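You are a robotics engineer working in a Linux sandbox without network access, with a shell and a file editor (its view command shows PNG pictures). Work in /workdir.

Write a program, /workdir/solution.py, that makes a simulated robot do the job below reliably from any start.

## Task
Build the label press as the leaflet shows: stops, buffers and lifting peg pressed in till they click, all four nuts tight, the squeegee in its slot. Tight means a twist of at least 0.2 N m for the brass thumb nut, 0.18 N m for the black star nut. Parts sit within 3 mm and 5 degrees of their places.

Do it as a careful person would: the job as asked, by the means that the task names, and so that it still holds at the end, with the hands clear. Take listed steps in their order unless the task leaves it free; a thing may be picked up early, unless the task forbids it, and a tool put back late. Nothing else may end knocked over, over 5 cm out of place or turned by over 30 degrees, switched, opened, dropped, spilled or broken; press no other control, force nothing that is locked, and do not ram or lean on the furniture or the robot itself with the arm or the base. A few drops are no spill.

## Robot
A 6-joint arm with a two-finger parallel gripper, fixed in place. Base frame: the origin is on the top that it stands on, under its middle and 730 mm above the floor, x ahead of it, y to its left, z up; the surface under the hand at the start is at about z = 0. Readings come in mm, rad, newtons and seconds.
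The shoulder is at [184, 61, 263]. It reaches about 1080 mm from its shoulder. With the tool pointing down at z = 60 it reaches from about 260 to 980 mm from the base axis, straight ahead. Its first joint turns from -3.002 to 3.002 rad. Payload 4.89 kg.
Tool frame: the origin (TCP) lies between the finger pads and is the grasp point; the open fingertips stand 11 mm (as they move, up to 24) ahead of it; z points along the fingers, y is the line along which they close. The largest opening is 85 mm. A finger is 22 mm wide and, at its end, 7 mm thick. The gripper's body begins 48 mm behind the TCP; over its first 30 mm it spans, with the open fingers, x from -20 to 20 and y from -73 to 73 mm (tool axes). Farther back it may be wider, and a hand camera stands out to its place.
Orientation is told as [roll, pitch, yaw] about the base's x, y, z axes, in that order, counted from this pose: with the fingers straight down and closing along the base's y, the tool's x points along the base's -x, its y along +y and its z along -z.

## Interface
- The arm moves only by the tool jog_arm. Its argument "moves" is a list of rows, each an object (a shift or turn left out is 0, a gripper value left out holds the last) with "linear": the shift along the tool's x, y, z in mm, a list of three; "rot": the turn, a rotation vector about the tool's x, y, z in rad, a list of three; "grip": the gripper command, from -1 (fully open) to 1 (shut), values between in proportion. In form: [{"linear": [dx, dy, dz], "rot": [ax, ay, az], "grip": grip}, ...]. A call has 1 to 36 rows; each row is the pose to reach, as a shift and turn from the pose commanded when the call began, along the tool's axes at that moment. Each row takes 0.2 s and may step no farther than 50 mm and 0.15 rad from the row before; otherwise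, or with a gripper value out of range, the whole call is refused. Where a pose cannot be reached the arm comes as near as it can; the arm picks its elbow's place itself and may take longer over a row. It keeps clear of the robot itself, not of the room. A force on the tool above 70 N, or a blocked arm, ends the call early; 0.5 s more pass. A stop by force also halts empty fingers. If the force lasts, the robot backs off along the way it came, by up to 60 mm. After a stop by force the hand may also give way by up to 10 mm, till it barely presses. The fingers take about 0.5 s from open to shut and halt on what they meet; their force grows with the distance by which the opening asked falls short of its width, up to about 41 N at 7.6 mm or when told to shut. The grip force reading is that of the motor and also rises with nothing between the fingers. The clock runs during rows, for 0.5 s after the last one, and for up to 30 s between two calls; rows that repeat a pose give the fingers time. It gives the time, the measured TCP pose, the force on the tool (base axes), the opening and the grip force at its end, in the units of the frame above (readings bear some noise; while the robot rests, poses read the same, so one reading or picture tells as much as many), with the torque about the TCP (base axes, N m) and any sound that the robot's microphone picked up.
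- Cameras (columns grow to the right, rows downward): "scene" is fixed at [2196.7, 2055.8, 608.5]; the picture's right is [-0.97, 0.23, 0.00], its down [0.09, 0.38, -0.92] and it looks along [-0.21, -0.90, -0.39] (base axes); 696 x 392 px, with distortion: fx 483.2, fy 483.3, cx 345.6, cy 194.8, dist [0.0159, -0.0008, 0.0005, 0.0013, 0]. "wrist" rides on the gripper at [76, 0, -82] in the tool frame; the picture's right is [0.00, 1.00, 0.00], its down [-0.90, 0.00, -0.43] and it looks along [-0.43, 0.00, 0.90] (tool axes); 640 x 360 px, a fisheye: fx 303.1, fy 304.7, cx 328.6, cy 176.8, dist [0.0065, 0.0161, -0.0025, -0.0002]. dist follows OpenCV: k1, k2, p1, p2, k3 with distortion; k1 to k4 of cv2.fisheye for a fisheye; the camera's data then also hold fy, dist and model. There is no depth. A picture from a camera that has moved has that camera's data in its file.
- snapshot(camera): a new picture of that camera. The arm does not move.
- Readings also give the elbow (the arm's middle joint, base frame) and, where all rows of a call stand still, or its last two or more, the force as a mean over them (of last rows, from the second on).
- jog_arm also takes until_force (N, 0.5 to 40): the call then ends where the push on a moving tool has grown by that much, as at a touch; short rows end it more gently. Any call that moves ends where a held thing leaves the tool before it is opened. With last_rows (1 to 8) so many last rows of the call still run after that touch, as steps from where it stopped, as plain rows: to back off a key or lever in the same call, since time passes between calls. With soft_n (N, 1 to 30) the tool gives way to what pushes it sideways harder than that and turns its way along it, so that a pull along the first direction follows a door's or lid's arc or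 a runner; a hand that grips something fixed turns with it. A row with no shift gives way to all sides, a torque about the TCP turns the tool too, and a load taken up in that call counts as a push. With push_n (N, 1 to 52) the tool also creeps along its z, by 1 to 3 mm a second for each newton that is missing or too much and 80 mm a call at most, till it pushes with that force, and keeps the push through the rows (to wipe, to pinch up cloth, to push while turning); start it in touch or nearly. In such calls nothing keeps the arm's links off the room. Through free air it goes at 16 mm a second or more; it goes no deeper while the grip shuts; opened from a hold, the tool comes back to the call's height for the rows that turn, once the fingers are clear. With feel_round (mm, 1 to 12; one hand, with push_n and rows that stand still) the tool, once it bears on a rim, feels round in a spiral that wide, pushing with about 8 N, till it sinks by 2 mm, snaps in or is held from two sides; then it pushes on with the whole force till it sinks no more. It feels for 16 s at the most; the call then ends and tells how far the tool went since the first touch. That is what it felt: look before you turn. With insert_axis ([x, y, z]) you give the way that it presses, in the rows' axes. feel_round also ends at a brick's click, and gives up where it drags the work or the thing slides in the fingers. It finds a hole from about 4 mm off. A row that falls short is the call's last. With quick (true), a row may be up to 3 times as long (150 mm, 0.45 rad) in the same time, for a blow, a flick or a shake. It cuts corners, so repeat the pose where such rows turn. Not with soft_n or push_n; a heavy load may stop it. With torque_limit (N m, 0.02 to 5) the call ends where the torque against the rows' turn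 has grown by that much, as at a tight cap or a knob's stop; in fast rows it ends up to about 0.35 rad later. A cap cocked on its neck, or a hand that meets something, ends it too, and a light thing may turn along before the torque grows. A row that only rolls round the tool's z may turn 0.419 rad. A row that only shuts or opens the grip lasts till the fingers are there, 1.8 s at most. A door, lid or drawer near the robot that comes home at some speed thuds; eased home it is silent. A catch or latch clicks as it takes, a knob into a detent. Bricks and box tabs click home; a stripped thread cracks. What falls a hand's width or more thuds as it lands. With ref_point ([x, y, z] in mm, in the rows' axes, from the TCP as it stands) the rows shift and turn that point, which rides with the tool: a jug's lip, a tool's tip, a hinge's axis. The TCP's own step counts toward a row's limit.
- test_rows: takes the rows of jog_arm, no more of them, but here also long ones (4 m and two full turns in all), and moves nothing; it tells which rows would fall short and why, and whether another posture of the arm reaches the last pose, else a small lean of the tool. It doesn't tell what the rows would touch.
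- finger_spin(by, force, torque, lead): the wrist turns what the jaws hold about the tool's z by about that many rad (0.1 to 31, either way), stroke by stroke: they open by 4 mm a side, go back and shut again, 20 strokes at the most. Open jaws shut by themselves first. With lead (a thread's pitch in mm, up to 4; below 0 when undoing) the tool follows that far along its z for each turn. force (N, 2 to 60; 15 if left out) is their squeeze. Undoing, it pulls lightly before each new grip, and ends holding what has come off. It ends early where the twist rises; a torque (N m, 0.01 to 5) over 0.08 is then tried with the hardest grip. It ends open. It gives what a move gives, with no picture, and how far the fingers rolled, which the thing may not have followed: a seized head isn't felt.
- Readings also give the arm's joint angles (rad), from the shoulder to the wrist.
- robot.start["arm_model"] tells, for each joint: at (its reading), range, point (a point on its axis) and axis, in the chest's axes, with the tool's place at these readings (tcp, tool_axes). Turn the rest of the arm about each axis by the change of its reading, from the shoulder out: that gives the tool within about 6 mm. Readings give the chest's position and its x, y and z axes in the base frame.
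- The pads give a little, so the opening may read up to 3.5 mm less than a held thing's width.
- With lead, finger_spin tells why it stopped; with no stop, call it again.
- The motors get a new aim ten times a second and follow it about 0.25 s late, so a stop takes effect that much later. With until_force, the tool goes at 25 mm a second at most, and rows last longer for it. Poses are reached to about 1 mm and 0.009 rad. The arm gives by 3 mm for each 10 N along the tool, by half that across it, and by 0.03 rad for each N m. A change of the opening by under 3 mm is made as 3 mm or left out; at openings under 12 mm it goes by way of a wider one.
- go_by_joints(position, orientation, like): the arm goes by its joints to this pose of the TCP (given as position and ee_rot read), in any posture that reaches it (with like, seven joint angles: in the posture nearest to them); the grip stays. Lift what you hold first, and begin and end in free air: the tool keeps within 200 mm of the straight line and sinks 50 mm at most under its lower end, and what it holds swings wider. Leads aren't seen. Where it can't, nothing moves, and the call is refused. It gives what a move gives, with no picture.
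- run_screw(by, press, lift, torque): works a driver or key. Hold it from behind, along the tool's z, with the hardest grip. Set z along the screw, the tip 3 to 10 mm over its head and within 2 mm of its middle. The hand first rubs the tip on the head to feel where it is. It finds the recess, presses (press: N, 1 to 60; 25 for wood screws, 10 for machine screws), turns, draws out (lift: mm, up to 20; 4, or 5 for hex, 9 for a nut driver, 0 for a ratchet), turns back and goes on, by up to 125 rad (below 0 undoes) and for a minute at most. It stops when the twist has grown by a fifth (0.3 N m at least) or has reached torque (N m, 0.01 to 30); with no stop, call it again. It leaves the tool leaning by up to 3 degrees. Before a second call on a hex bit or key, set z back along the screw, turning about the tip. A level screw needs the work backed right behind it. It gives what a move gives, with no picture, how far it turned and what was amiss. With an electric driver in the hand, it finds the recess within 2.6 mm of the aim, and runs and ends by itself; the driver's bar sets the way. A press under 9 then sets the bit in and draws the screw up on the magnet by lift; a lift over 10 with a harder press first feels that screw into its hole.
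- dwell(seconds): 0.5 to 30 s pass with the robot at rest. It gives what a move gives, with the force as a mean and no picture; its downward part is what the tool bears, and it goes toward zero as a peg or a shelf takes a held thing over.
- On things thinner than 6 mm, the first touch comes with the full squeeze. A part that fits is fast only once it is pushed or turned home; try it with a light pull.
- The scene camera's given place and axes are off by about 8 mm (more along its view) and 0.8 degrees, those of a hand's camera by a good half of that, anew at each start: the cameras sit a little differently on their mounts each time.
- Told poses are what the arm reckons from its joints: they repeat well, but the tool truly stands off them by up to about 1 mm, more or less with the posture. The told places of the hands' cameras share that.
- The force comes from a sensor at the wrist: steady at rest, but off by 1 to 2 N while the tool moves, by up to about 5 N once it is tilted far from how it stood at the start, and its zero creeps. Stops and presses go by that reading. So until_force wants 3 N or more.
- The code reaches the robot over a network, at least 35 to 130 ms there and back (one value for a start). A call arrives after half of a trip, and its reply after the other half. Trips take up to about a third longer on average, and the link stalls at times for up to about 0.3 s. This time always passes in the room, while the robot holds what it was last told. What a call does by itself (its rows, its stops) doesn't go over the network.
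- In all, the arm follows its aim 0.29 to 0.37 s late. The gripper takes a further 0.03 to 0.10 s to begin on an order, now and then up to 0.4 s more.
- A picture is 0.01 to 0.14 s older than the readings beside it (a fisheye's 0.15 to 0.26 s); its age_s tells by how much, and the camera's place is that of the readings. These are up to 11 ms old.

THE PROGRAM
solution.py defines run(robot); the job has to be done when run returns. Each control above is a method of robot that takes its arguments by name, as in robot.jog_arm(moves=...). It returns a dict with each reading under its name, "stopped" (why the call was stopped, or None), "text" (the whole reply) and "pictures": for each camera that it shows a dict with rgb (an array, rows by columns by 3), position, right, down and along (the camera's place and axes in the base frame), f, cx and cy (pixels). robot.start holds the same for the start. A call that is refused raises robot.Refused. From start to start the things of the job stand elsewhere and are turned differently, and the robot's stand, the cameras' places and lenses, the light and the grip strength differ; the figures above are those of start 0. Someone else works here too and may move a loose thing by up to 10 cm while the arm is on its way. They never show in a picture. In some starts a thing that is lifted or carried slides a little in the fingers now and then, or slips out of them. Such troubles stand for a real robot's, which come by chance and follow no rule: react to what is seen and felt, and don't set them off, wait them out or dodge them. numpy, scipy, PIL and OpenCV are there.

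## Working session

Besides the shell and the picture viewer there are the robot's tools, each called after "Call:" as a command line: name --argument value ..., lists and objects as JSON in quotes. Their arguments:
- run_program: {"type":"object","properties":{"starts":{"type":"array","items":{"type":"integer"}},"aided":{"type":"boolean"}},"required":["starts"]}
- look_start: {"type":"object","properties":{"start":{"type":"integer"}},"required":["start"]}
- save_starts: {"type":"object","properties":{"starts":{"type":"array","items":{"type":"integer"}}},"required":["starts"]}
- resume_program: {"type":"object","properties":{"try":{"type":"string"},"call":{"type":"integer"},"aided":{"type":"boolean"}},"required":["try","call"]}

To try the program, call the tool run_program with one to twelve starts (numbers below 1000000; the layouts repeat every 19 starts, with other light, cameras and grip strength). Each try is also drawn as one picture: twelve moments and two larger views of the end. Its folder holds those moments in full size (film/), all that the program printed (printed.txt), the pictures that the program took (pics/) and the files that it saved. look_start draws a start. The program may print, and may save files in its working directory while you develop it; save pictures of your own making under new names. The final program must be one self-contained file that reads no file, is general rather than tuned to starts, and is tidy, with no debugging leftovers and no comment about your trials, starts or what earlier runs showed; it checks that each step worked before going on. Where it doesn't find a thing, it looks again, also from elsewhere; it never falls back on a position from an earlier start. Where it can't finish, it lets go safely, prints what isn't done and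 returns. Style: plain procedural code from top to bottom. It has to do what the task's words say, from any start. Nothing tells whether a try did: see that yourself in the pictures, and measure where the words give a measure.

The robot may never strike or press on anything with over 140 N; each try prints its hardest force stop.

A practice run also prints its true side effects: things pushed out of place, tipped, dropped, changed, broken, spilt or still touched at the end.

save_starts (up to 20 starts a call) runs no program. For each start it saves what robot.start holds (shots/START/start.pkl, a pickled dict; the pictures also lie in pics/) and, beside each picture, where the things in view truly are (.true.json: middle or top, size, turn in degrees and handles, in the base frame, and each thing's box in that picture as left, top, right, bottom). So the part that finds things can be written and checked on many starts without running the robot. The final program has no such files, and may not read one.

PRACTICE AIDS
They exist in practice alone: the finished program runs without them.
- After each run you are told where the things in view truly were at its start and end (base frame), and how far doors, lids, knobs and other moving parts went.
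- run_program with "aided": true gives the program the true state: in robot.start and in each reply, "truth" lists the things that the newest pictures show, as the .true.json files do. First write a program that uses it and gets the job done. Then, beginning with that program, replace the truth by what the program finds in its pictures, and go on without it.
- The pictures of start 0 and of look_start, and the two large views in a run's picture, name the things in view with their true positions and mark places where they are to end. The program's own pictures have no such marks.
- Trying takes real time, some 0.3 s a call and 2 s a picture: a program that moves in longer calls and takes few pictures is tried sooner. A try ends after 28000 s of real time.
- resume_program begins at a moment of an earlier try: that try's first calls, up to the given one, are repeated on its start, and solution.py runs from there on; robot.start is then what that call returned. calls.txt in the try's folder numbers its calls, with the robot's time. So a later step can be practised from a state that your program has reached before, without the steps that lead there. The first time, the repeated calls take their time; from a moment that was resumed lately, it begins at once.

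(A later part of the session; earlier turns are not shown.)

```bash
cd /workdir && cat src/c_eye.py src/d_find.py
```

```text
from b_kinds import *
# ---------------------------------------------------------------- camera

MOUNT = pose((76.5, 0, -82.5), (0, -0.4467, 0)) @ flat(0, 0, 0, np.pi / 2)


def make_view(picture, tool_pose, gap):
    told = np.eye(4)
    told[:3, :3] = Rotation.from_matrix(np.c_[picture['right'], picture['down'], picture['along']]).as_matrix()
    told[:3, 3] = picture['position']
    return {'rgb': picture['rgb'].astype(np.float32), 'told': told, 'tool': tool_pose,
            'fingers': moved(finger_shape(gap) + HAND_BODY[:1], tool_pose),
            'lens': (picture['f'], picture['fy'], picture['cx'], picture['cy'], picture['dist'])}


def camera(view):
    return view['told'] @ state['mount_error']


def bend(k, angle):
    square = angle * angle
    return 1 + square * (k[0] + square * (k[1] + square * (k[2] + square * k[3])))


def to_pixels(view, q):
    """The pixels of points given in the camera's frame."""
    fx, fy, cx, cy, k = view['lens']
    r = np.hypot(q[..., 0], q[..., 1]) + 1e-9
    angle = np.arctan2(r, q[..., 2])
    scale = angle * bend(k, angle) / r
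    return np.stack([fx * scale * q[..., 0] + cx, fy * scale * q[..., 1] + cy], -1)


def project(view, points):
    return to_pixels(view, apply(inv(camera(view)), points))


def sight_lines(view, pixels):
    fx, fy, cx, cy, k = view['lens']
    x, y = (pixels[..., 0] - cx) / fx, (pixels[..., 1] - cy) / fy
    angle = r = np.hypot(x, y) + 1e-9
    for _ in range(6):
        angle = r / bend(k, angle)
    return np.stack([np.sin(angle) * x / r, np.sin(angle) * y / r, np.cos(angle)], -1) @ camera(view)[:3, :3].T


def on_level(view, pixels, z):
    """The points at height z that these pixels show."""
    eye, lines = camera(view)[:3, 3], sight_lines(view, np.asarray(pixels, float))
    return eye + lines * (z - eye[2]) / np.minimum(lines[..., 2:], -1e-3)


def sample(image, pixels, how=cv2.INTER_LINEAR):
    return cv2.remap(image, pixels.astype(np.float32), None, how, borderMode=cv2.BORDER_REPLICATE)


def in_picture(view, pixels):
    rows, columns = view['rgb'].shape[:2]
    u, v = pixels[..., 0], pixels[..., 1]
    return (u > 4) & (u < columns - 5) & (v > 4) & (v < rows - 5) & (size(pixels - view['lens'][2:4]) < 320)


# ---------------------------------------------------------------- measuring by edges

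def solid_edges(solid, eye, pitch):
    """Points along a solid's edges, each with the edge's direction and the normals of the two faces at it."""
    sort, place, half = solid
    eye = apply(inv(place), eye)

    def along(length):
        count = int(np.clip(2 * length / pitch, 2, 40))
        return (2 * np.arange(1, count + 1) / (count + 1) - 1) * length

    rows = []
    if sort == 'box':
        for a, b, c in ((X, Y, Z), (Y, Z, X), (Z, X, Y)):
            t, i, j = grid(along(half @ a), (-1, 1), (-1, 1)).T[..., None]
            rows.append((t * a + (i * b + j * c) * half, a + 0 * t, i * b, j * c))
    else:
        count = int(np.clip(2 * np.pi * half[0] / pitch, 20, 48))
        angle, end = grid(np.arange(count) * 2 * np.pi / count, (-1, 1)).T[..., None]
        out = np.cos(angle) * X + np.sin(angle) * Y
        rows.append(((out + end * Z) * half, np.cross(Z, out), end * Z, out if sort == 'rod' else end * Z))
        if sort == 'rod' and size(eye[:2]) > 2 * half[0]:
            toward, cosine = unit(eye * (1, 1, 0)), half[0] / size(eye[:2])
            t, side = grid(along(half[2]), (-1, 1)).T[..., None]
            out = cosine * toward + side * np.sqrt(1 - cosine ** 2) * np.cross(Z, toward)
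            rows.append((out * half + t * Z, Z + 0 * t, out + 0.2 * toward, out - 0.2 * toward))
    points, ways, first, second = (np.concatenate(column) for column in zip(*rows))
    toward = unit(eye - points)
    faces = np.sort([(first * toward).sum(1), (second * toward).sum(1)], 0)
    keep = (faces[1] > 0) & ((faces[0] < 0) | (faces[0] > 0.08))
    return apply(place, points[keep]), ways[keep] @ place[:3, :3].T


def visible_edges(view, shape, T, others=()):
    """The points on a shape's edges that a view shows, their pixels, the edges' normals there, and their worth."""
    eye = camera(view)[:3, 3]
    shape = moved(shape, T)
    rows = [solid_edges(solid, eye, size(eye - T[:3, 3]) / 90) for solid in shape]
    points, ways = (np.concatenate(column) for column in zip(*rows))
    owner = np.repeat(np.arange(len(shape)), [len(row[0]) for row in rows])
    pixels = project(view, points)
    steps = project(view, points + 0.5 * ways) - pixels
    keep = in_picture(view, pixels) & (size(steps) > 0.12)
    points, pixels, steps, owner = points[keep], pixels[keep], steps[keep], owner[keep]
    is_hole = np.array([solid[0] == 'hole' for solid in shape])
    toward = unit(eye - points)
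    covers = blocked(shape, points + 1.5 * toward * is_hole[owner, None], eye, 0.3)
    covers[owner, np.arange(len(owner))] = False
    keep = ~covers[~is_hole].any(0) & ~blocked(view['fingers'], points, eye, 1.2).any(0)
    if others:
        keep &= ~blocked(solids(others), points + 2.5 * toward, eye, 0.6).any(0)
    worth = 1 / np.sqrt(np.bincount(owner[keep]) + 10)[owner[keep]]
    return apply(inv(T), points[keep]), pixels[keep], unit(steps[keep, ::-1] * (1, -1)), worth


def find_edges(view, pixels, normals, reach):
    """For each pixel, the offset along its normal to the likeliest edge, and that edge's strength."""
    steps = np.arange(-reach - 2, reach + 2.01, 0.5)
    across = normals[:, None, ::-1] * (1, -1)
    line = pixels[:, None] + steps[:, None] * normals[:, None]
    profile = sum(sample(view['rgb'], line + side * across, cv2.INTER_CUBIC) for side in (-1, 0, 1)) / 3
    slope = size(profile[:, 3:] + profile[:, 2:-1] - profile[:, 1:-2] - profile[:, :-3]) / 2
    steps = steps[1:-4] + 0.75
    left, middle, right = slope[:, :-2], slope[:, 1:-1], slope[:, 2:]
    score = np.where((middle >= left) & (middle > right), np.sqrt(middle) * np.exp(-(steps / reach) ** 2), 0)
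    at = np.arange(len(score)), score.argmax(1)
    between = 0.5 * (left[at] - right[at]) / np.minimum(left[at] - 2 * middle[at] + right[at], -1e-6)
    return steps[at[1]] + 0.5 * np.clip(between, -1, 1), np.where(score[at] > 0, middle[at], 0)


def fit(views, shape, T, slack, others=(), reaches=(4, 2.5, 1.5), axes=np.eye(3), calibrate=False):
    """Move a shape till its edges lie on those in the views; gives its pose and the share of edges found.

    The slack tells how far it may shift along and turn about each of the axes. With calibrate, the camera's seat
    on its mount is corrected too."""
    first, to_axes = T, np.eye(12)
    to_axes[:3, :3] = to_axes[3:6, 3:6] = axes.T @ T[:3, :3]
    stiffness = to_axes.T / np.square(np.r_[slack, [10] * 3 + [0.015] * 3 if calibrate else [1e-6] * 6]) @ to_axes
    for reach in reaches:
        rows, misses, worths, total = [], [], [], 0
        for view in views:
            points, pixels, normals, worth = visible_edges(view, shape, T, others)
            if len(points) == 0:
                continue
            miss, strength = find_edges(view, pixels, normals, reach)
            seen = inv(camera(view)) @ T
            q = apply(seen, points)
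            pull = np.stack([((to_pixels(view, q + 0.01 * e) - pixels) * normals).sum(1) * 100 for e in (X, Y, Z)], 1)
            own = pull @ seen[:3, :3]
            rows.append(np.c_[own, np.cross(points, own), -pull, -np.cross(q, pull)][strength > 7])
            misses.append(miss[strength > 7])
            worths.append(worth[strength > 7])
            total += worth.sum()
        if total < 2.5:
            return first, 0.0
        J, miss = np.concatenate(rows), np.concatenate(misses)
        gone = inv(first) @ T
        gone, step = np.r_[gone[:3, 3], turn_of(gone), np.zeros(6)], np.zeros(12)
        for width in (0.8, 0.6, 0.45, 0.3, 0.25, 0.25):
            weighted = J.T / (1 + ((miss - J @ step) / (width * reach)) ** 2) ** 2
            step = np.linalg.solve(weighted @ J + stiffness, weighted @ miss - stiffness @ gone)
        T = T @ pose(step[:3], step[3:6])
        if calibrate:
            state['mount_error'] = state['mount_error'] @ pose(step[6:9], step[9:])
    return T, float(np.concatenate(worths) @ (np.abs(miss - J @ step) < 0.8) / total)
from c_eye import *
# ---------------------------------------------------------------- finding by colour

# For each colour: its hue and the spread of that in degrees, and the saturations at which it begins and ends.
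HUES = {'red': (-2, 13, 0.42, 2), 'orange': (21, 12, 0.53, 2), 'tan': (26, 9, 0.36, 0.6), 'brown': (25, 22, 0.18, 0.5),
        'yellow': (52, 18, 0.25, 4), 'green': (158, 35, 0.13, 2), 'blue': (220, 22, 0.33, 2),
        'purple': (270, 30, 0.2, 2), 'coloured': (0, 400, 0.1, 2)}
LEVEL = np.array([20, 20, 0.01, 1e-4, 1e-4, 0.2])
FREE = np.array([6, 6, 6, 0.15, 0.15, 0.15])
SURE = 0.32


def ramp(value, zero, one):
    return np.clip((value - zero) / (one - zero), 0, 1)


def balance_white(views):
    """Take the table top, which fills most of an overview, as grey."""
    rgb = np.concatenate([view['rgb'][:200:4, ::4].reshape(-1, 3) for view in views])
    rgb = rgb[(np.ptp(rgb, axis=1) < 0.22 * rgb.max(1)) & (rgb.min(1) > 50) & (rgb.max(1) < 235)]
    state['white'] = np.median(rgb / rgb.mean(1, keepdims=True), 0)


def likeness(view, colour):
    """For each pixel, from 0 to 1, how much it is of a colour."""
    if 'hsv' not in view:
        rgb = cv2.GaussianBlur(view['rgb'], (0, 0), 0.7) / state['white'] / np.median(view['rgb'])
        view['hsv'] = cv2.split(cv2.cvtColor(rgb.astype(np.float32), cv2.COLOR_RGB2HSV))
    if colour not in view:
        hue, saturation, value = view['hsv']
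        if colour == 'dark':
            view[colour] = ramp(value, 1.05, 0.7) * ramp(saturation * (value + 0.15), 0.17, 0.09)
        elif colour == 'light':
            view[colour] = ramp(value, 0.4, 2.0) * ramp(saturation, 0.28, 0.16)
        else:
            centre, spread, least, most = HUES[colour]
            if colour == 'yellow':
                saturation = saturation * (1 + 2 * ramp(value, 1.8, 2.3))  # Brass turns pale where it gleams.
            view[colour] = ramp(np.abs((hue - centre + 180) % 360 - 180), spread, 0.6 * spread)
            view[colour] *= ramp(np.minimum(saturation - least, most - saturation), -0.05, 0.05)
            if colour == 'tan':
                view[colour] *= ramp(value, 0.5, 1.3)
    return view[colour]


def blank(image, view, shape, margin):
    """Clear the pixels of an image at which a view shows a shape."""
    for solid in solids(shape):
        outline = cv2.convexHull(project(view, hull(solid)).astype(np.int32))
        cv2.fillConvexPoly(image, outline, 0)
        cv2.polylines(image, [outline], True, 0, margin)


def seen_at(view, points):
    """The pixels of points, and for each a weight that is high where the view is free, near and steep."""
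    if 'free' not in view:
        rows, columns = view['rgb'].shape[:2]
        view['free'] = in_picture(view, grid(range(rows), range(columns))[:, ::-1]).reshape(rows, -1).astype(np.float32)
        blank(view['free'], view, view['fingers'], 9)
    pixels, lines = project(view, points).astype(np.float32), camera(view)[:3, 3] - points
    return pixels, sample(view['free'], pixels) * lines[..., 2] ** 4 / (lines * lines).sum(-1) ** 3 * 1e6


def colour_at(views, sights, colour):
    total = sum(sample(likeness(view, colour), pixels) * weight for view, (pixels, weight) in zip(views, sights))
    return (total / (sum(weight for _, weight in sights) + 1e-3)).astype(np.float32)


def marks(kind):
    return MARKS.get(kind) or (PARTS[kind][1], solids(SHAPES[kind]), [s for s in SHAPES[kind] if s[0] == 'hole'])


def outline_from_above(kind, rest, pitch):
    """A pattern that is positive where a thing shows its colour and negative round it, and the height of that top."""
    _, marked, bare = marks(kind)
    marked, bare = moved(marked, rest), [solid for solid in moved(bare, rest) if abs(solid[1][2, 2]) > 0.7]
    rim = max(4.0, 3 * pitch)
    count = int((size(corners(marked)[:, :2]).max() + rim) / pitch) + 1
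    steps = (np.arange(-3 * count - 1, 3 * count + 2)) * pitch / 3
    points = grid(steps, steps, [-100])
    inside = blocked(marked, points, 1e5 * Z).any(0)
    if bare:
        inside &= ~blocked(bare, points, 1e5 * Z).any(0)
    inside = inside.reshape(len(steps), -1)
    around = ~inside & (cv2.distanceTransform(np.uint8(~inside), cv2.DIST_L2, 3) * pitch / 3 < rim)
    pattern = cv2.resize(np.float32(inside / inside.mean() - around / around.mean()), None, None, 1 / 3, 1 / 3, cv2.INTER_AREA)
    z = hull(marked[0])[:, 2]
    return pattern / pattern.size, z[z >= z.mean() - 0.1].mean()


def guesses(views, kind, centre, reach, levels, count, known, plans):
    """The poses round a point at which the colours best suit a kind of thing, each with its contrast."""
    span = size(corners(marks(kind)[1])[:, :2]).max()
    pitch = 1.5 if span < 70 else 2.5 if span < 120 else 5.0
    xs, ys = (np.arange(-r, r + 1, pitch) + c for c, r in zip(centre, np.add(reach, 0.0)))
    found = []

    def clear(plan, points):
        cv2.fillConvexPoly(plan, cv2.convexHull(np.int32((points[:, 1::-1] - (ys[0], xs[0])) / pitch + 0.5)), 0)

    for rest in rests(kind):
        pattern, top = outline_from_above(kind, rest, pitch)
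        turns = 1 if kind in ROUND and abs(rest[2, 2]) > 0.9 else int(np.clip(span / pitch / 2, 4, 16)) * 4
        half = np.abs(pattern - pattern[::-1, ::-1]).sum() < 0.05 and turns > 1
        yaws = np.arange(turns // 2 if half else turns) * 2 * np.pi / turns
        peak, choice = np.zeros((len(xs), len(ys))), np.zeros((len(xs), len(ys), 2))
        for level in levels:
            key = pitch, round((level + top) / 4) * 4
            if key not in plans:
                plans[key] = [seen_at(view, grid(xs, ys, key[1:]).reshape(len(xs), -1, 3)) for view in views]
            plan = colour_at(views, plans[key], marks(kind)[0])
            for points in map(hull, solids(known)):
                if points[:, 2].min() - 4 < level + top < points[:, 2].max() + 3:
                    clear(plan, points)
            for yaw in yaws if plan.max() > 0.25 else ():
                turn = cv2.getRotationMatrix2D(((len(pattern) - 1) / 2,) * 2, np.degrees(yaw), 1)
                contrast = cv2.filter2D(plan, -1, cv2.warpAffine(pattern, turn, pattern.shape))
                choice[contrast > peak] = level, yaw
                peak = np.maximum(peak, contrast)
        peak[peak < cv2.dilate(peak, np.ones((7, 7)))] = 0
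        for _ in range(count):
            i, j = np.unravel_index(peak.argmax(), peak.shape)
            if peak[i, j] < 0.15:
                break
            level, yaw = choice[i, j]
            T = flat(xs[i], ys[j], level, yaw) @ rest
            points = corners(moved(SHAPES[kind], T))
            pivot = points.min(0) + points.max(0)
            one_sided = kind in PEGS + ('screen', 'hinge bar') and turns > 1 or kind not in PARTS
            found += [(U, peak[i, j]) for U in (T, flat(*pivot[:2], 0, np.pi) @ T)[:1 + one_sided]]
            clear(peak, points)
    return found


def find_fixture(views, kind, centre, reach, others=()):
    """The base or one of the boards, as a thing with a pose and a score."""
    found = []
    for T, contrast in guesses(views, kind, centre, reach, (0,), 4, others, {}):
        for quarter in (0, np.pi / 2):
            U, share = fit(views, SHAPES[kind], T @ flat(0, 0, 0, quarter), LEVEL, others, (14, 9, 6, 4, 2.5, 2))
            found.append({'kind': kind, 'pose': U, 'score': contrast * share})
    return max(found, key=lambda thing: thing['score'], default={'score': 0})


def find_leaflet(views):
    """The leaflet, by its three rows of five drawings."""
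    columns = np.arange(-160, 161, 80)
    drawn = grid([0], np.r_[columns - 20, columns + 20], (40, 127, 215))
    blank = np.r_[grid([0], columns - 14, (3, 168, 257, 285)), grid([0], (-206, 206), (40, 127, 215))]
    places = grid(np.arange(60, 400, 7), np.arange(-800, 0, 9), np.arange(-0.5, 0.5, 0.05))
    scores = []
    for part in np.array_split(places, 8):
        x, y, z = apply(LEAFLET_LEAN, np.r_[drawn, blank]).T
        cos, sin = np.cos(part[:, 2:]), np.sin(part[:, 2:])
        points = np.stack([part[:, :1] + cos * x - sin * y, part[:, 1:2] + sin * x + cos * y, z + 0 * cos], -1)
        sights = [seen_at(view, points) for view in views]
        coloured, light = colour_at(views, sights, 'coloured'), colour_at(views, sights, 'light')
        scores.append(coloured[:, :len(drawn)].mean(1) + (light - coloured)[:, len(drawn):].mean(1))
    x, y, yaw = places[np.concatenate(scores).argmax()]
    T, share = fit(views, SHAPES['leaflet'], flat(x, y, 0, yaw), LEVEL, reaches=(10, 6, 4, 2.5))
    return {'kind': 'leaflet', 'pose': T, 'score': share}


def find_table(views, fixtures):
    """The pose of the table top, by its edges; the base and the boards stand in a row along its middle."""
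    offsets = {'base': 0, 'fittings board': 300, 'screen board': -300}
    spot = np.median([thing['pose'][:2, 3] - (0, offsets[thing['kind']]) for thing in fixtures], 0)
    return fit(views, TABLE, flat(*spot, 0), (30, 30, 0.01, 1e-4, 1e-4, 0.01), shape_of(*fixtures), (20, 14, 9, 6, 4, 2.5))[0]


def on_table(point, margin=0.0):
    return 'table' not in state or distances(moved(TABLE, state['table']), np.array([[*point[:2], -12.5]])).min() < -min(margin, 12)


def heights(shape, points):
    """The height of the highest surface of a shape, or of the table, over each point."""
    shape = solids(shape)
    if not shape:
        return np.zeros(len(points))
    tops = np.array([hull(solid)[:, 2].max() for solid in shape])
    return (blocked(shape, points * (1, 1, 0), points.mean(0) + 1e5 * Z) * tops[:, None]).max(0)


def judge(views, kind, T, slack, others, reaches=(4, 2.5, 1.5), axes=np.eye(3)):
    """Fit a part to the views, and score it by its edges and by the step in colour across its outline."""
    T, share = fit(views, SHAPES[kind], T, slack, others, reaches, axes)
    colour, marked, _ = marks(kind)
    values, inside = [np.zeros(2)], [np.array([True, False])]
    for view in views:
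        _, pixels, normals, _ = visible_edges(view, marked, T, others)
        if len(pixels):
            probes, eye = np.r_[pixels + 2.5 * normals, pixels - 2.5 * normals], camera(view)[:3, 3]
            values.append(sample(likeness(view, colour), probes[None])[0])
            inside.append(blocked(moved(marked, T), eye + 2000 * sight_lines(view, probes), eye).any(0))
    values, inside = np.concatenate(values), np.concatenate(inside)
    contrast = max(values[inside].mean() - values[~inside].mean(), 0)
    return {'kind': kind, 'pose': T, 'score': share * np.sqrt(contrast), 'share': share, 'contrast': contrast}


def best(things):
    return max(things, key=lambda thing: thing['score'])


def nearest_views(views, point, count=4):
    weights = [seen_at(view, point[None, None])[1].item() for view in views]
    return [views[i] for i in np.argsort(weights)[::-1][:count] if weights[i] > 0]


def inside_of(kind, T):
    """Points spread through a part, from its middle out; a peg's shank is left out."""
    ends = corners(SHAPES[kind])
    return np.linspace(middle({'kind': kind, 'pose': T}), apply(T, ends[ends[:, 2] >= 0]), 9)[:-1].reshape(-1, 3)


def overlaps(thing, shape):
    return np.mean(distances(shape, inside_of(thing['kind'], thing['pose'])).min(0) < 0) > 0.12


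def weigh_up(views, kind, T, known):
    """Fit a part as resting squarely on each surface under it, and then as propped up at a slant."""
    points = inside_of(kind, T)
    views, others = nearest_views(views, points[0]), near(known, points[0], 160)
    found = max((judge(views, kind, shifted(T, (level - bottom(kind, T)) * Z), LEVEL, others, (5, 3, 2, 1.5))
                 for level in np.unique(heights(others, points).round())[:4]),
                key=lambda thing: thing['score'] - overlaps(thing, others) - 0.002 * thing['pose'][2, 3])
    if kind not in ROUND or abs(T[2, 2]) < 0.9:
        slanted = judge(views, kind, found['pose'], FREE, others, (7, 5, 4, 3, 2, 1.5) if kind == 'strip' else (3, 2, 1.5))
        if slanted['score'] > found['score'] + 0.06:
            found = dict(slanted, score=slanted['score'] - 0.06)
    is_usual = T[2, 2] > 0.9 or kind in PEGS and T[2, 2] > -0.9
    return dict(found, score=found['score'] * (1 if is_usual else 0.85))


def find_parts(views, wanted, centre, reach, known):
    """The loose parts round a point, other than the known things; wanted tells how many of each kind are sought."""
    tops = heights(shape_of(*known), grid(*(np.arange(c - r, c + r, 12) for c, r in zip(centre, reach)), [0]))
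    levels, taken, plans = np.unique(np.round(tops[tops < 50] / 9)) * 9, [], {}
    state['all'] = []  # dev
    for colour in ('purple', 'orange', 'blue', 'red', 'yellow', 'dark', 'light', 'tan'):
        kinds = [kind for kind in wanted if wanted[kind] > 0 and PARTS[kind][1] == colour]
        shape, count = shape_of(*known, *taken), sum(wanted[kind] for kind in kinds) + 3
        alike = [thing for thing in known + taken if thing['kind'] in PARTS and PARTS[thing['kind']][1] in (colour, 'orange')]
        for view in views if kinds else ():
            blank(likeness(view, colour), view, shape_of(*alike), 3)
        found = [weigh_up(views, kind, T, shape) for kind in kinds
                 for T, _ in guesses(views, kind, centre, reach, levels, count, shape, plans)]
        state['all'] += found  # dev
        for thing in sorted(found, key=lambda thing: -thing['score']):
            left = wanted[thing['kind']] - sum(other['kind'] == thing['kind'] for other in taken)
            if thing['score'] > SURE and left and on_table(middle(thing)) and not overlaps(thing, shape_of(*known, *taken)):
                taken.append(thing)
    return taken
```

```bash
cd /workdir && cat src/e_arm.py src/f_move.py src/g_world.py src/z_dev.py
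```

```text
from d_find import *
# ---------------------------------------------------------------- arm

DOWN = np.diag([-1.0, 1, -1, 1])
FOOT = np.array([60.0, 0, 263])


class Mishap(Exception):
    """A step went otherwise than planned."""


def arm_at(T):
    """For tool poses: whether the arm reaches each, its last joint's angle there, and points along its links."""
    along = T[..., :3, 2]
    wrist3 = T[..., :3, 3] - 242 * along
    level = (wrist3 - FOOT) * (1, 1, 0)
    sine = np.minimum(134 / size(level), 0.99)[..., None]
    out = np.sqrt(1 - sine ** 2) * unit(level) - sine * np.cross(Z, unit(level))
    side = np.cross(Z, out)
    link = unit(np.cross(along, side))
    wrist2 = wrist3 - 100 * link
    wrist1 = wrist2 - 127 * side
    far, high = dot(wrist1 - FOOT, out), wrist1[..., 2] - FOOT[2]
    span = np.hypot(far, high)
    roll = np.arctan2(dot(np.cross(-link, T[..., :3, 0]), along), dot(-link, T[..., :3, 0]))
    rise = np.arctan2(high, far) + np.arccos(np.clip((425 ** 2 + span ** 2 - 392 ** 2) / (2 * 425 * span), -1, 1))
    elbow = FOOT + 7 * side + 425 * (np.cos(rise)[..., None] * out + np.sin(rise)[..., None] * Z)
    forearm = np.linspace(elbow, wrist1, 12, axis=-2)
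    wrist = [np.linspace(*ends, 5, axis=-2) for ends in ((wrist1 - 20 * side, wrist2), (wrist2, wrist3 + 10 * link),
                                                         (wrist3, wrist3 + 100 * along))]
    camera_gap = size(forearm - (T[..., :3, :] @ (96, 0, -110, 1))[..., None, :]).min(-1)
    reached = ((size(level) > 200) & (span > 165) & (span < 790) & (far > np.where(high < -35, 290, 20))
               & (np.abs(roll) < 2.85) & (dot(along, side) > -0.73) & (camera_gap > 72))
    return reached, roll, np.concatenate([forearm[..., 4:, :], *wrist], -2)


def hand_pose(position, yaw, lean=0.0):
    """The tool with its fingers down, turned by yaw and leaning about the line along which they close."""
    return flat(*position, yaw) @ pose(turn=(0, lean, 0)) @ DOWN


def tool():
    reading = state['reading']
    return pose(reading['position'], Rotation.from_euler('xyz', reading['ee_rot']).as_rotvec()) @ DOWN


def call(control, **arguments):
    """Use one of the robot's controls; tells why it was stopped, or None."""
    state['reading'] = getattr(state['robot'], control)(**arguments)
    state['calls'] = state.get('calls', 0) + 1  # dev
    if state['reading']['stopped']: note('   stopped', control, state['reading']['stopped'], state['reading']['position'], state['reading']['contact_force'])  # dev
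    state['clicked'] = state.get('clicked') or 'snap' in state['reading']['text']
    return state['reading']['stopped']


def lean_and_yaw(T):
    """Split a tool's orientation into a lean, as a level rotation vector, and a yaw within the wrist's range."""
    lean, expected = swing(-Z, T[:3, 2]), np.arctan2(T[1, 3], T[0, 3] - FOOT[0]) - 0.3 - arm_at(T)[1]
    return lean, expected + wrap(yaw_of(pose(turn=-lean) @ T @ DOWN) - expected)


def path(stations, pace):
    """Poses along straight lines through the stations, at most pace apart."""
    poses = stations[:1]
    for start, end in zip(stations, stations[1:]):
        (lean0, yaw0), (lean1, yaw1) = lean_and_yaw(start), lean_and_yaw(end)
        shift, turn = end[:3, 3] - start[:3, 3], np.hypot(size(lean1 - lean0), yaw1 - yaw0)
        count = int(np.ceil(max(size(shift) / pace, turn / 0.135, 1)))
        poses += [pose(start[:3, 3] + t * shift, lean0 + t * (lean1 - lean0)) @ flat(0, 0, 0, yaw0 + t * (yaw1 - yaw0)) @ DOWN
                  for t in np.arange(1, count + 1) / count]
    return poses


def go(*targets, pace=45.0, rest=2, **options):
    """Move through the targets in straight lines; tells why the move was stopped, or None."""
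    poses = path([tool(), *targets], pace)
    poses += poses[-1:] * rest
    for first in range(0, len(poses) - 1, 36):
        moves = [inv(poses[first]) @ T for T in poses[first + 1:first + 37]]
        if call('jog_arm', moves=[{'linear': M[:3, 3].tolist(), 'rot': turn_of(M).tolist()} for M in moves], **options):
            return state['reading']['stopped']
    return None


def set_gap(gap):
    call('jog_arm', moves=[{'grip': float(np.clip(1 - gap / 42.5, -1, 1))}] * 2)
    return state['reading']['finger_gap']


def look():
    picture = state['robot'].snapshot(camera='wrist')['pictures']['wrist']
    state['calls'], state['pics'] = state.get('calls', 0) + 1, state.get('pics', 0) + 1  # dev
    return make_view(picture, tool(), state['reading']['finger_gap'])


def aimed(eye, point, yaw):
    """The tool's pose that puts the camera at eye, with a point in the middle of what the fingers leave of its view."""
    T = pose(turn=swing(-Z, unit(point - eye))) @ hand_pose((0, 0, 0), yaw, 0.3)
    return shifted(T, eye - apply(T, MOUNT[:3, 3]))
from e_arm import *
# ---------------------------------------------------------------- moving clear of things

CRUISE = 78.0
LINK = 40.0
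HAND_OUTLINE = skin(HAND_BODY + finger_shape(85)[:2], 45)
OUTLOOK = np.array([450.0, -420, 480])


def things(*kinds):
    return [thing for thing in state['things'] if thing['kind'] in kinds]


def scenery(*but):
    """The shapes of all that is known on the table, but for some things."""
    return shape_of(*(thing for thing in state['things'] if not any(thing is other for other in but)))


def room(points):
    """For sets of points, how near each set comes to the leaflet, its stand, or the wall at the table's end."""
    stand = moved([box(-3, 0, -210, 210, 0, 297)], LEAFLET_LEAN) + [box(-200, -133, -210, 210, 0, 265)]
    shape = [solid for leaflet in things('leaflet') for solid in moved(stand, leaflet['pose'])]
    if 'table' in state:
        shape += moved([box(-1000, 1000, -1500, -620, 0, 1500)], state['table'])
    return distances(shape, points.reshape(-1, 3)).min(0).reshape(points.shape[:-1]).min(-1, initial=1e3)


def is_free(T, load=()):
    """Whether the arm reaches T with the hand, what it carries and its own links well clear of the leaflet and the wall."""
    reached, _, links = arm_at(T)
    points = apply(T, np.r_[HAND_OUTLINE, np.reshape(load, (-1, 3))])
    return reached and room(points) > 12 and room(links) > LINK + 10 and links[:, 2].min() > CRUISE + LINK


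def raised(T, load=(), height=CRUISE):
    """The pose straight above T at which the hand and its load clear a height."""
    points = apply(T, np.r_[corners(HAND_BODY + finger_shape(0) + finger_shape(85)), np.reshape(load, (-1, 3))])
    return shifted(T, max(height - points[:, 2].min(), 0) * Z)


def route(start, target, load=()):
    """The stations of a way up from start, across, and down to the target, or None."""
    for height in CRUISE + np.array([0, 25, 55, 100, 160, 230]):
        first, last = raised(start, load, height), raised(target, load, height)
        yaw = (lean_and_yaw(first)[1] + lean_and_yaw(last)[1]) / 2
        outside = raised(hand_pose((530, (first[1, 3] + last[1, 3]) / 2, 0), yaw), load, height)
        for stations in ([first, last], [first, outside, last]):
            way = [raised(T, load, height) for T in path(stations, 40)]
            if all(is_free(T, load) for T in way[1:]):
                return way + [target]
    return None


def travel(target, load=()):
    stations = route(tool(), target, load)
    if stations is None:
        raise Mishap('there is no free way')
    if size(tool()[:3, 3] - stations[0][:3, 3]) > 3 and go(stations[0], pace=20, rest=0):
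        raise Mishap('the hand was stopped as it rose')
    last_leg = size(target[:3, 3] - stations[-2][:3, 3]) > 3
    if go(*stations[1:-1], rest=0 if last_leg else 2) or last_leg and go(target, pace=15):
        raise Mishap('the hand was stopped on its way')
    if size(tool()[:3, 3] - target[:3, 3]) > 5:
        raise Mishap('the arm fell short')


def look_from(eye, point, yaw=None, load=()):
    """A view of a point from eye, or from nearer the middle of the table if need be, with the least turn of the hand."""
    eye, point = np.array(eye, float), np.array(point, float)
    yaw = lean_and_yaw(tool())[1] if yaw is None else yaw
    for inward in (0, 0.12, 0.25, 0.4, 0.6, 0.8):
        for turn in sorted(np.arange(-6, 6) * np.pi / 6, key=abs):
            T = aimed(eye + inward * (OUTLOOK - eye), point, yaw + turn)
            if is_free(T, load) and raised(T, load)[2, 3] == T[2, 3] and route(tool(), T, load):
                travel(T, load)
                return look()
    raise Mishap('no place to look from')
from f_move import *
# ---------------------------------------------------------------- looking round

BENCH = np.array([430.0, -400]), np.array([330.0, 600])
LARGE = ('hinge bar', 'screen', 'strip', 'squeegee')
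SMALL = tuple(kind for kind in PARTS if kind not in LARGE)


def loose(*kinds):
    return [thing for thing in things(*kinds) if not thing.get('built')]


def press_so_far():
    return [thing for thing in state['things'] if thing.get('built')]


def forget(gone):
    state['things'] = [thing for thing in state['things'] if not any(thing is other for other in gone)]


def look_over(centre, reach, height, yaw=0.0):
    """Views that show each point of an area from two places or more."""
    rows, columns = np.maximum(np.round(2 * np.array(reach) / height / (0.62, 0.8)), (1, 2))
    views = []
    for i in np.arange(1, 2 * rows, 2) / rows - 1:
        for j in (np.arange(1, 2 * columns, 2) / columns - 1)[::-1 if len(views) // columns % 2 else 1]:
            x = centre[0] + i * reach[0]
            eye = x, centre[1] + j * max(reach[1], 110), height
            views.append(look_from(eye, (x, centre[1] + 0.7 * j * reach[1], 20), yaw))
    return views


def renew_parts(views, centre, reach, kinds):
    """Replace what is known of the loose parts in an area by what the views show; gives the parts found."""
    forget([thing for thing in loose(*kinds) if all(np.abs(middle(thing)[:2] - centre) < np.subtract(reach, 12))])
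    wanted = {kind: PARTS[kind][0] - len(things(kind)) for kind in kinds}
    found = find_parts(views, wanted, centre, reach, state['things'])
    state['things'] += found
    return found


def renew_board(views, name, centre, reach):
    known = things(name)
    forget(known)
    board = best(known + [find_fixture(views, name, centre, reach, scenery())])
    if board['score'] > 0:
        state['things'].append(board)


def refit(views, group, reaches=(6, 4, 2.5, 1.5)):
    """Correct the poses of things that stand as one on the table; tells whether they are where they were."""
    T = group[0]['pose']
    found, share = fit(views, moved(shape_of(*group), inv(T)), flat(*T[:2, 3], 0, yaw_of(T)), (4, 4, 0.4, 0.002, 0.002, 0.03),
                       near(scenery(*group), T[:3, 3], 250), reaches)
    note('   refit', group[0]['kind'], (inv(T) @ found)[:3, 3], turn_of(inv(T) @ found) * 1000, share)  # dev
    if share > 0.4:
        for thing in group:
            thing['pose'] = found @ inv(T) @ thing['pose']
    return share > 0.4


def check_fixture(group):
    """Look where the press or a board stands, and find it again if it has been moved."""
    first = group[0]
    views = look_over(first['pose'][:2, 3], (150, 150), 330)
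    if refit(views, group):
        return
    found, was = find_fixture(views, first['kind'], first['pose'][:2, 3], (320, 320)), first['pose']
    if found['score'] > 0.15:
        for thing in group:
            thing['pose'] = found['pose'] @ inv(was) @ thing['pose']
        refit(views, group)


def search(kind, spot, views=()):
    """Look for the parts of a kind round a spot and then farther and farther out, till none is missing."""
    kinds = [other for other in PARTS if PARTS[other][1] == PARTS[kind][1]]
    span = span_of(kind)
    tiles = sorted(apply(state['table'], grid((-120, 90), np.arange(-480, 481, 240), [0]))[:, :2], key=lambda tile: size(tile - spot[:2]))
    for centre, reach in [(spot[:2], span + 45), (spot[:2], span + 150)] + [(tile, span + 140) for tile in tiles]:
        views = views or look_over(centre, (reach, reach), np.clip(2.3 * reach, 175, 250 + 0.6 * span))
        found, views = renew_parts(views, centre, (reach, reach), kinds), ()
        note('   search', kind, centre, reach, [describe(thing) for thing in found])  # dev
        if len(things(kind)) == PARTS[kind][0]:
            return


def find_base(views):
    """Find the base, and calibrate the camera on it from all round."""
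    base = find_fixture(views, 'base', *BENCH)
    if base['score'] < 0.2:
        base = find_fixture(look_over(*BENCH, 400), 'base', *BENCH)
    if base['score'] < 0.2:
        raise Mishap('the base is not to be seen')
    centre = base['pose'][:3, 3]
    stands = ((0, 0, 260, 0), (90, 0, 270, 0), (0, -90, 260, -1.6), (0, 70, 280, -1.6), (-50, 0, 300, -3),
              (90, 0, 260, -3), (0, 60, 280, 1.2))
    close = [look_from(centre + stand[:3], centre, stand[3]) for stand in stands]
    T, share = fit(views + close, SHAPES['base'], base['pose'], LEVEL, reaches=(14, 10, 7, 5, 3, 2, 1.5), calibrate=True)
    note('base', T[:3, 3], yaw_of(T), share, state['mount_error'][:3, 3], turn_of(state['mount_error']) * 1000)  # dev
    state['record'] += close  # dev
    if share < 0.5:
        raise Mishap('the base could not be measured')
    return dict(base, pose=T, built=True)


def survey():
    """Find the leaflet, the base, the two boards and the parts on them."""
    go(shifted(tool(), (390 - tool()[2, 3]) * Z), rest=0)
    overview = []
    for eye, point in [((400, y, 480), (400, y, 0)) for y in (-750, -420, -90)] + [((480, -420, 480), (200, -420, 60))]:
        go(aimed(np.array(eye, float), np.array(point, float), 0))
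        overview.append(look())
    state['record'] = list(overview)  # dev
    balance_white(overview)
    state['things'] = [find_leaflet(overview)]
    state['things'] = [find_base(overview), find_leaflet(overview)]
    renew_parts(overview, *BENCH, ['screen'])
    for name in ('fittings board', 'screen board'):
        renew_board(overview, name, *BENCH)
    state['table'] = find_table(overview, things('base', 'fittings board', 'screen board'))
    for name, kinds, offset, reach, height in (('fittings board', SMALL, 300, (195, 185), 240),
                                               ('screen board', LARGE, -300, (250, 280), 270)):
        centre = apply(state['table'], (0, offset, 0))[:2]
        views = look_over(centre, reach, height)
        state['record'] += views  # dev
        renew_board(views, name, centre, (280, 280))
        renew_parts(views, centre, np.add(reach, 20), kinds)
    for kind in PARTS:
        if len(things(kind)) < PARTS[kind][0]:
            search(kind, apply(state['table'], (0, 300 if kind in SMALL else -300, 0)))
    for thing in state['things']: note(describe(thing))  # dev
import builtins, pickle, time
np.set_printoptions(precision=2, suppress=True, linewidth=200)
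T0 = time.time()
def note(*a):
    a = [round(float(x), 2) if isinstance(x, (float, np.floating)) else x for x in a]
    builtins.print(f"[{time.time()-T0:4.0f}s c{state.get('calls',0)} p{state.get('pics',0)}]", *a, file=open('log.txt', 'a') if 'robot' in state else None)
def describe(t):
    T = t['pose']
    return f"{t['kind']} {middle(t).round(1)} yaw {np.degrees(yaw_of(T)):.0f} tilt {np.degrees(np.arccos(np.clip(T[2,2],-1,1))):.0f} score {t['score']:.2f} sh {t.get('share',0):.2f}"
def slim(V): return [dict({k: v[k] for k in ('told', 'tool', 'fingers', 'lens')}, rgb=v['rgb'].astype(np.uint8)) for v in V]
def fat(V): return [dict(v, rgb=v['rgb'].astype(np.float32)) for v in V]
def save(step):
    pickle.dump({k: state[k] for k in ('things', 'mount_error', 'white', 'table', 'calls', 'pics')}, open(f'state_{step}.pkl', 'wb'))
```

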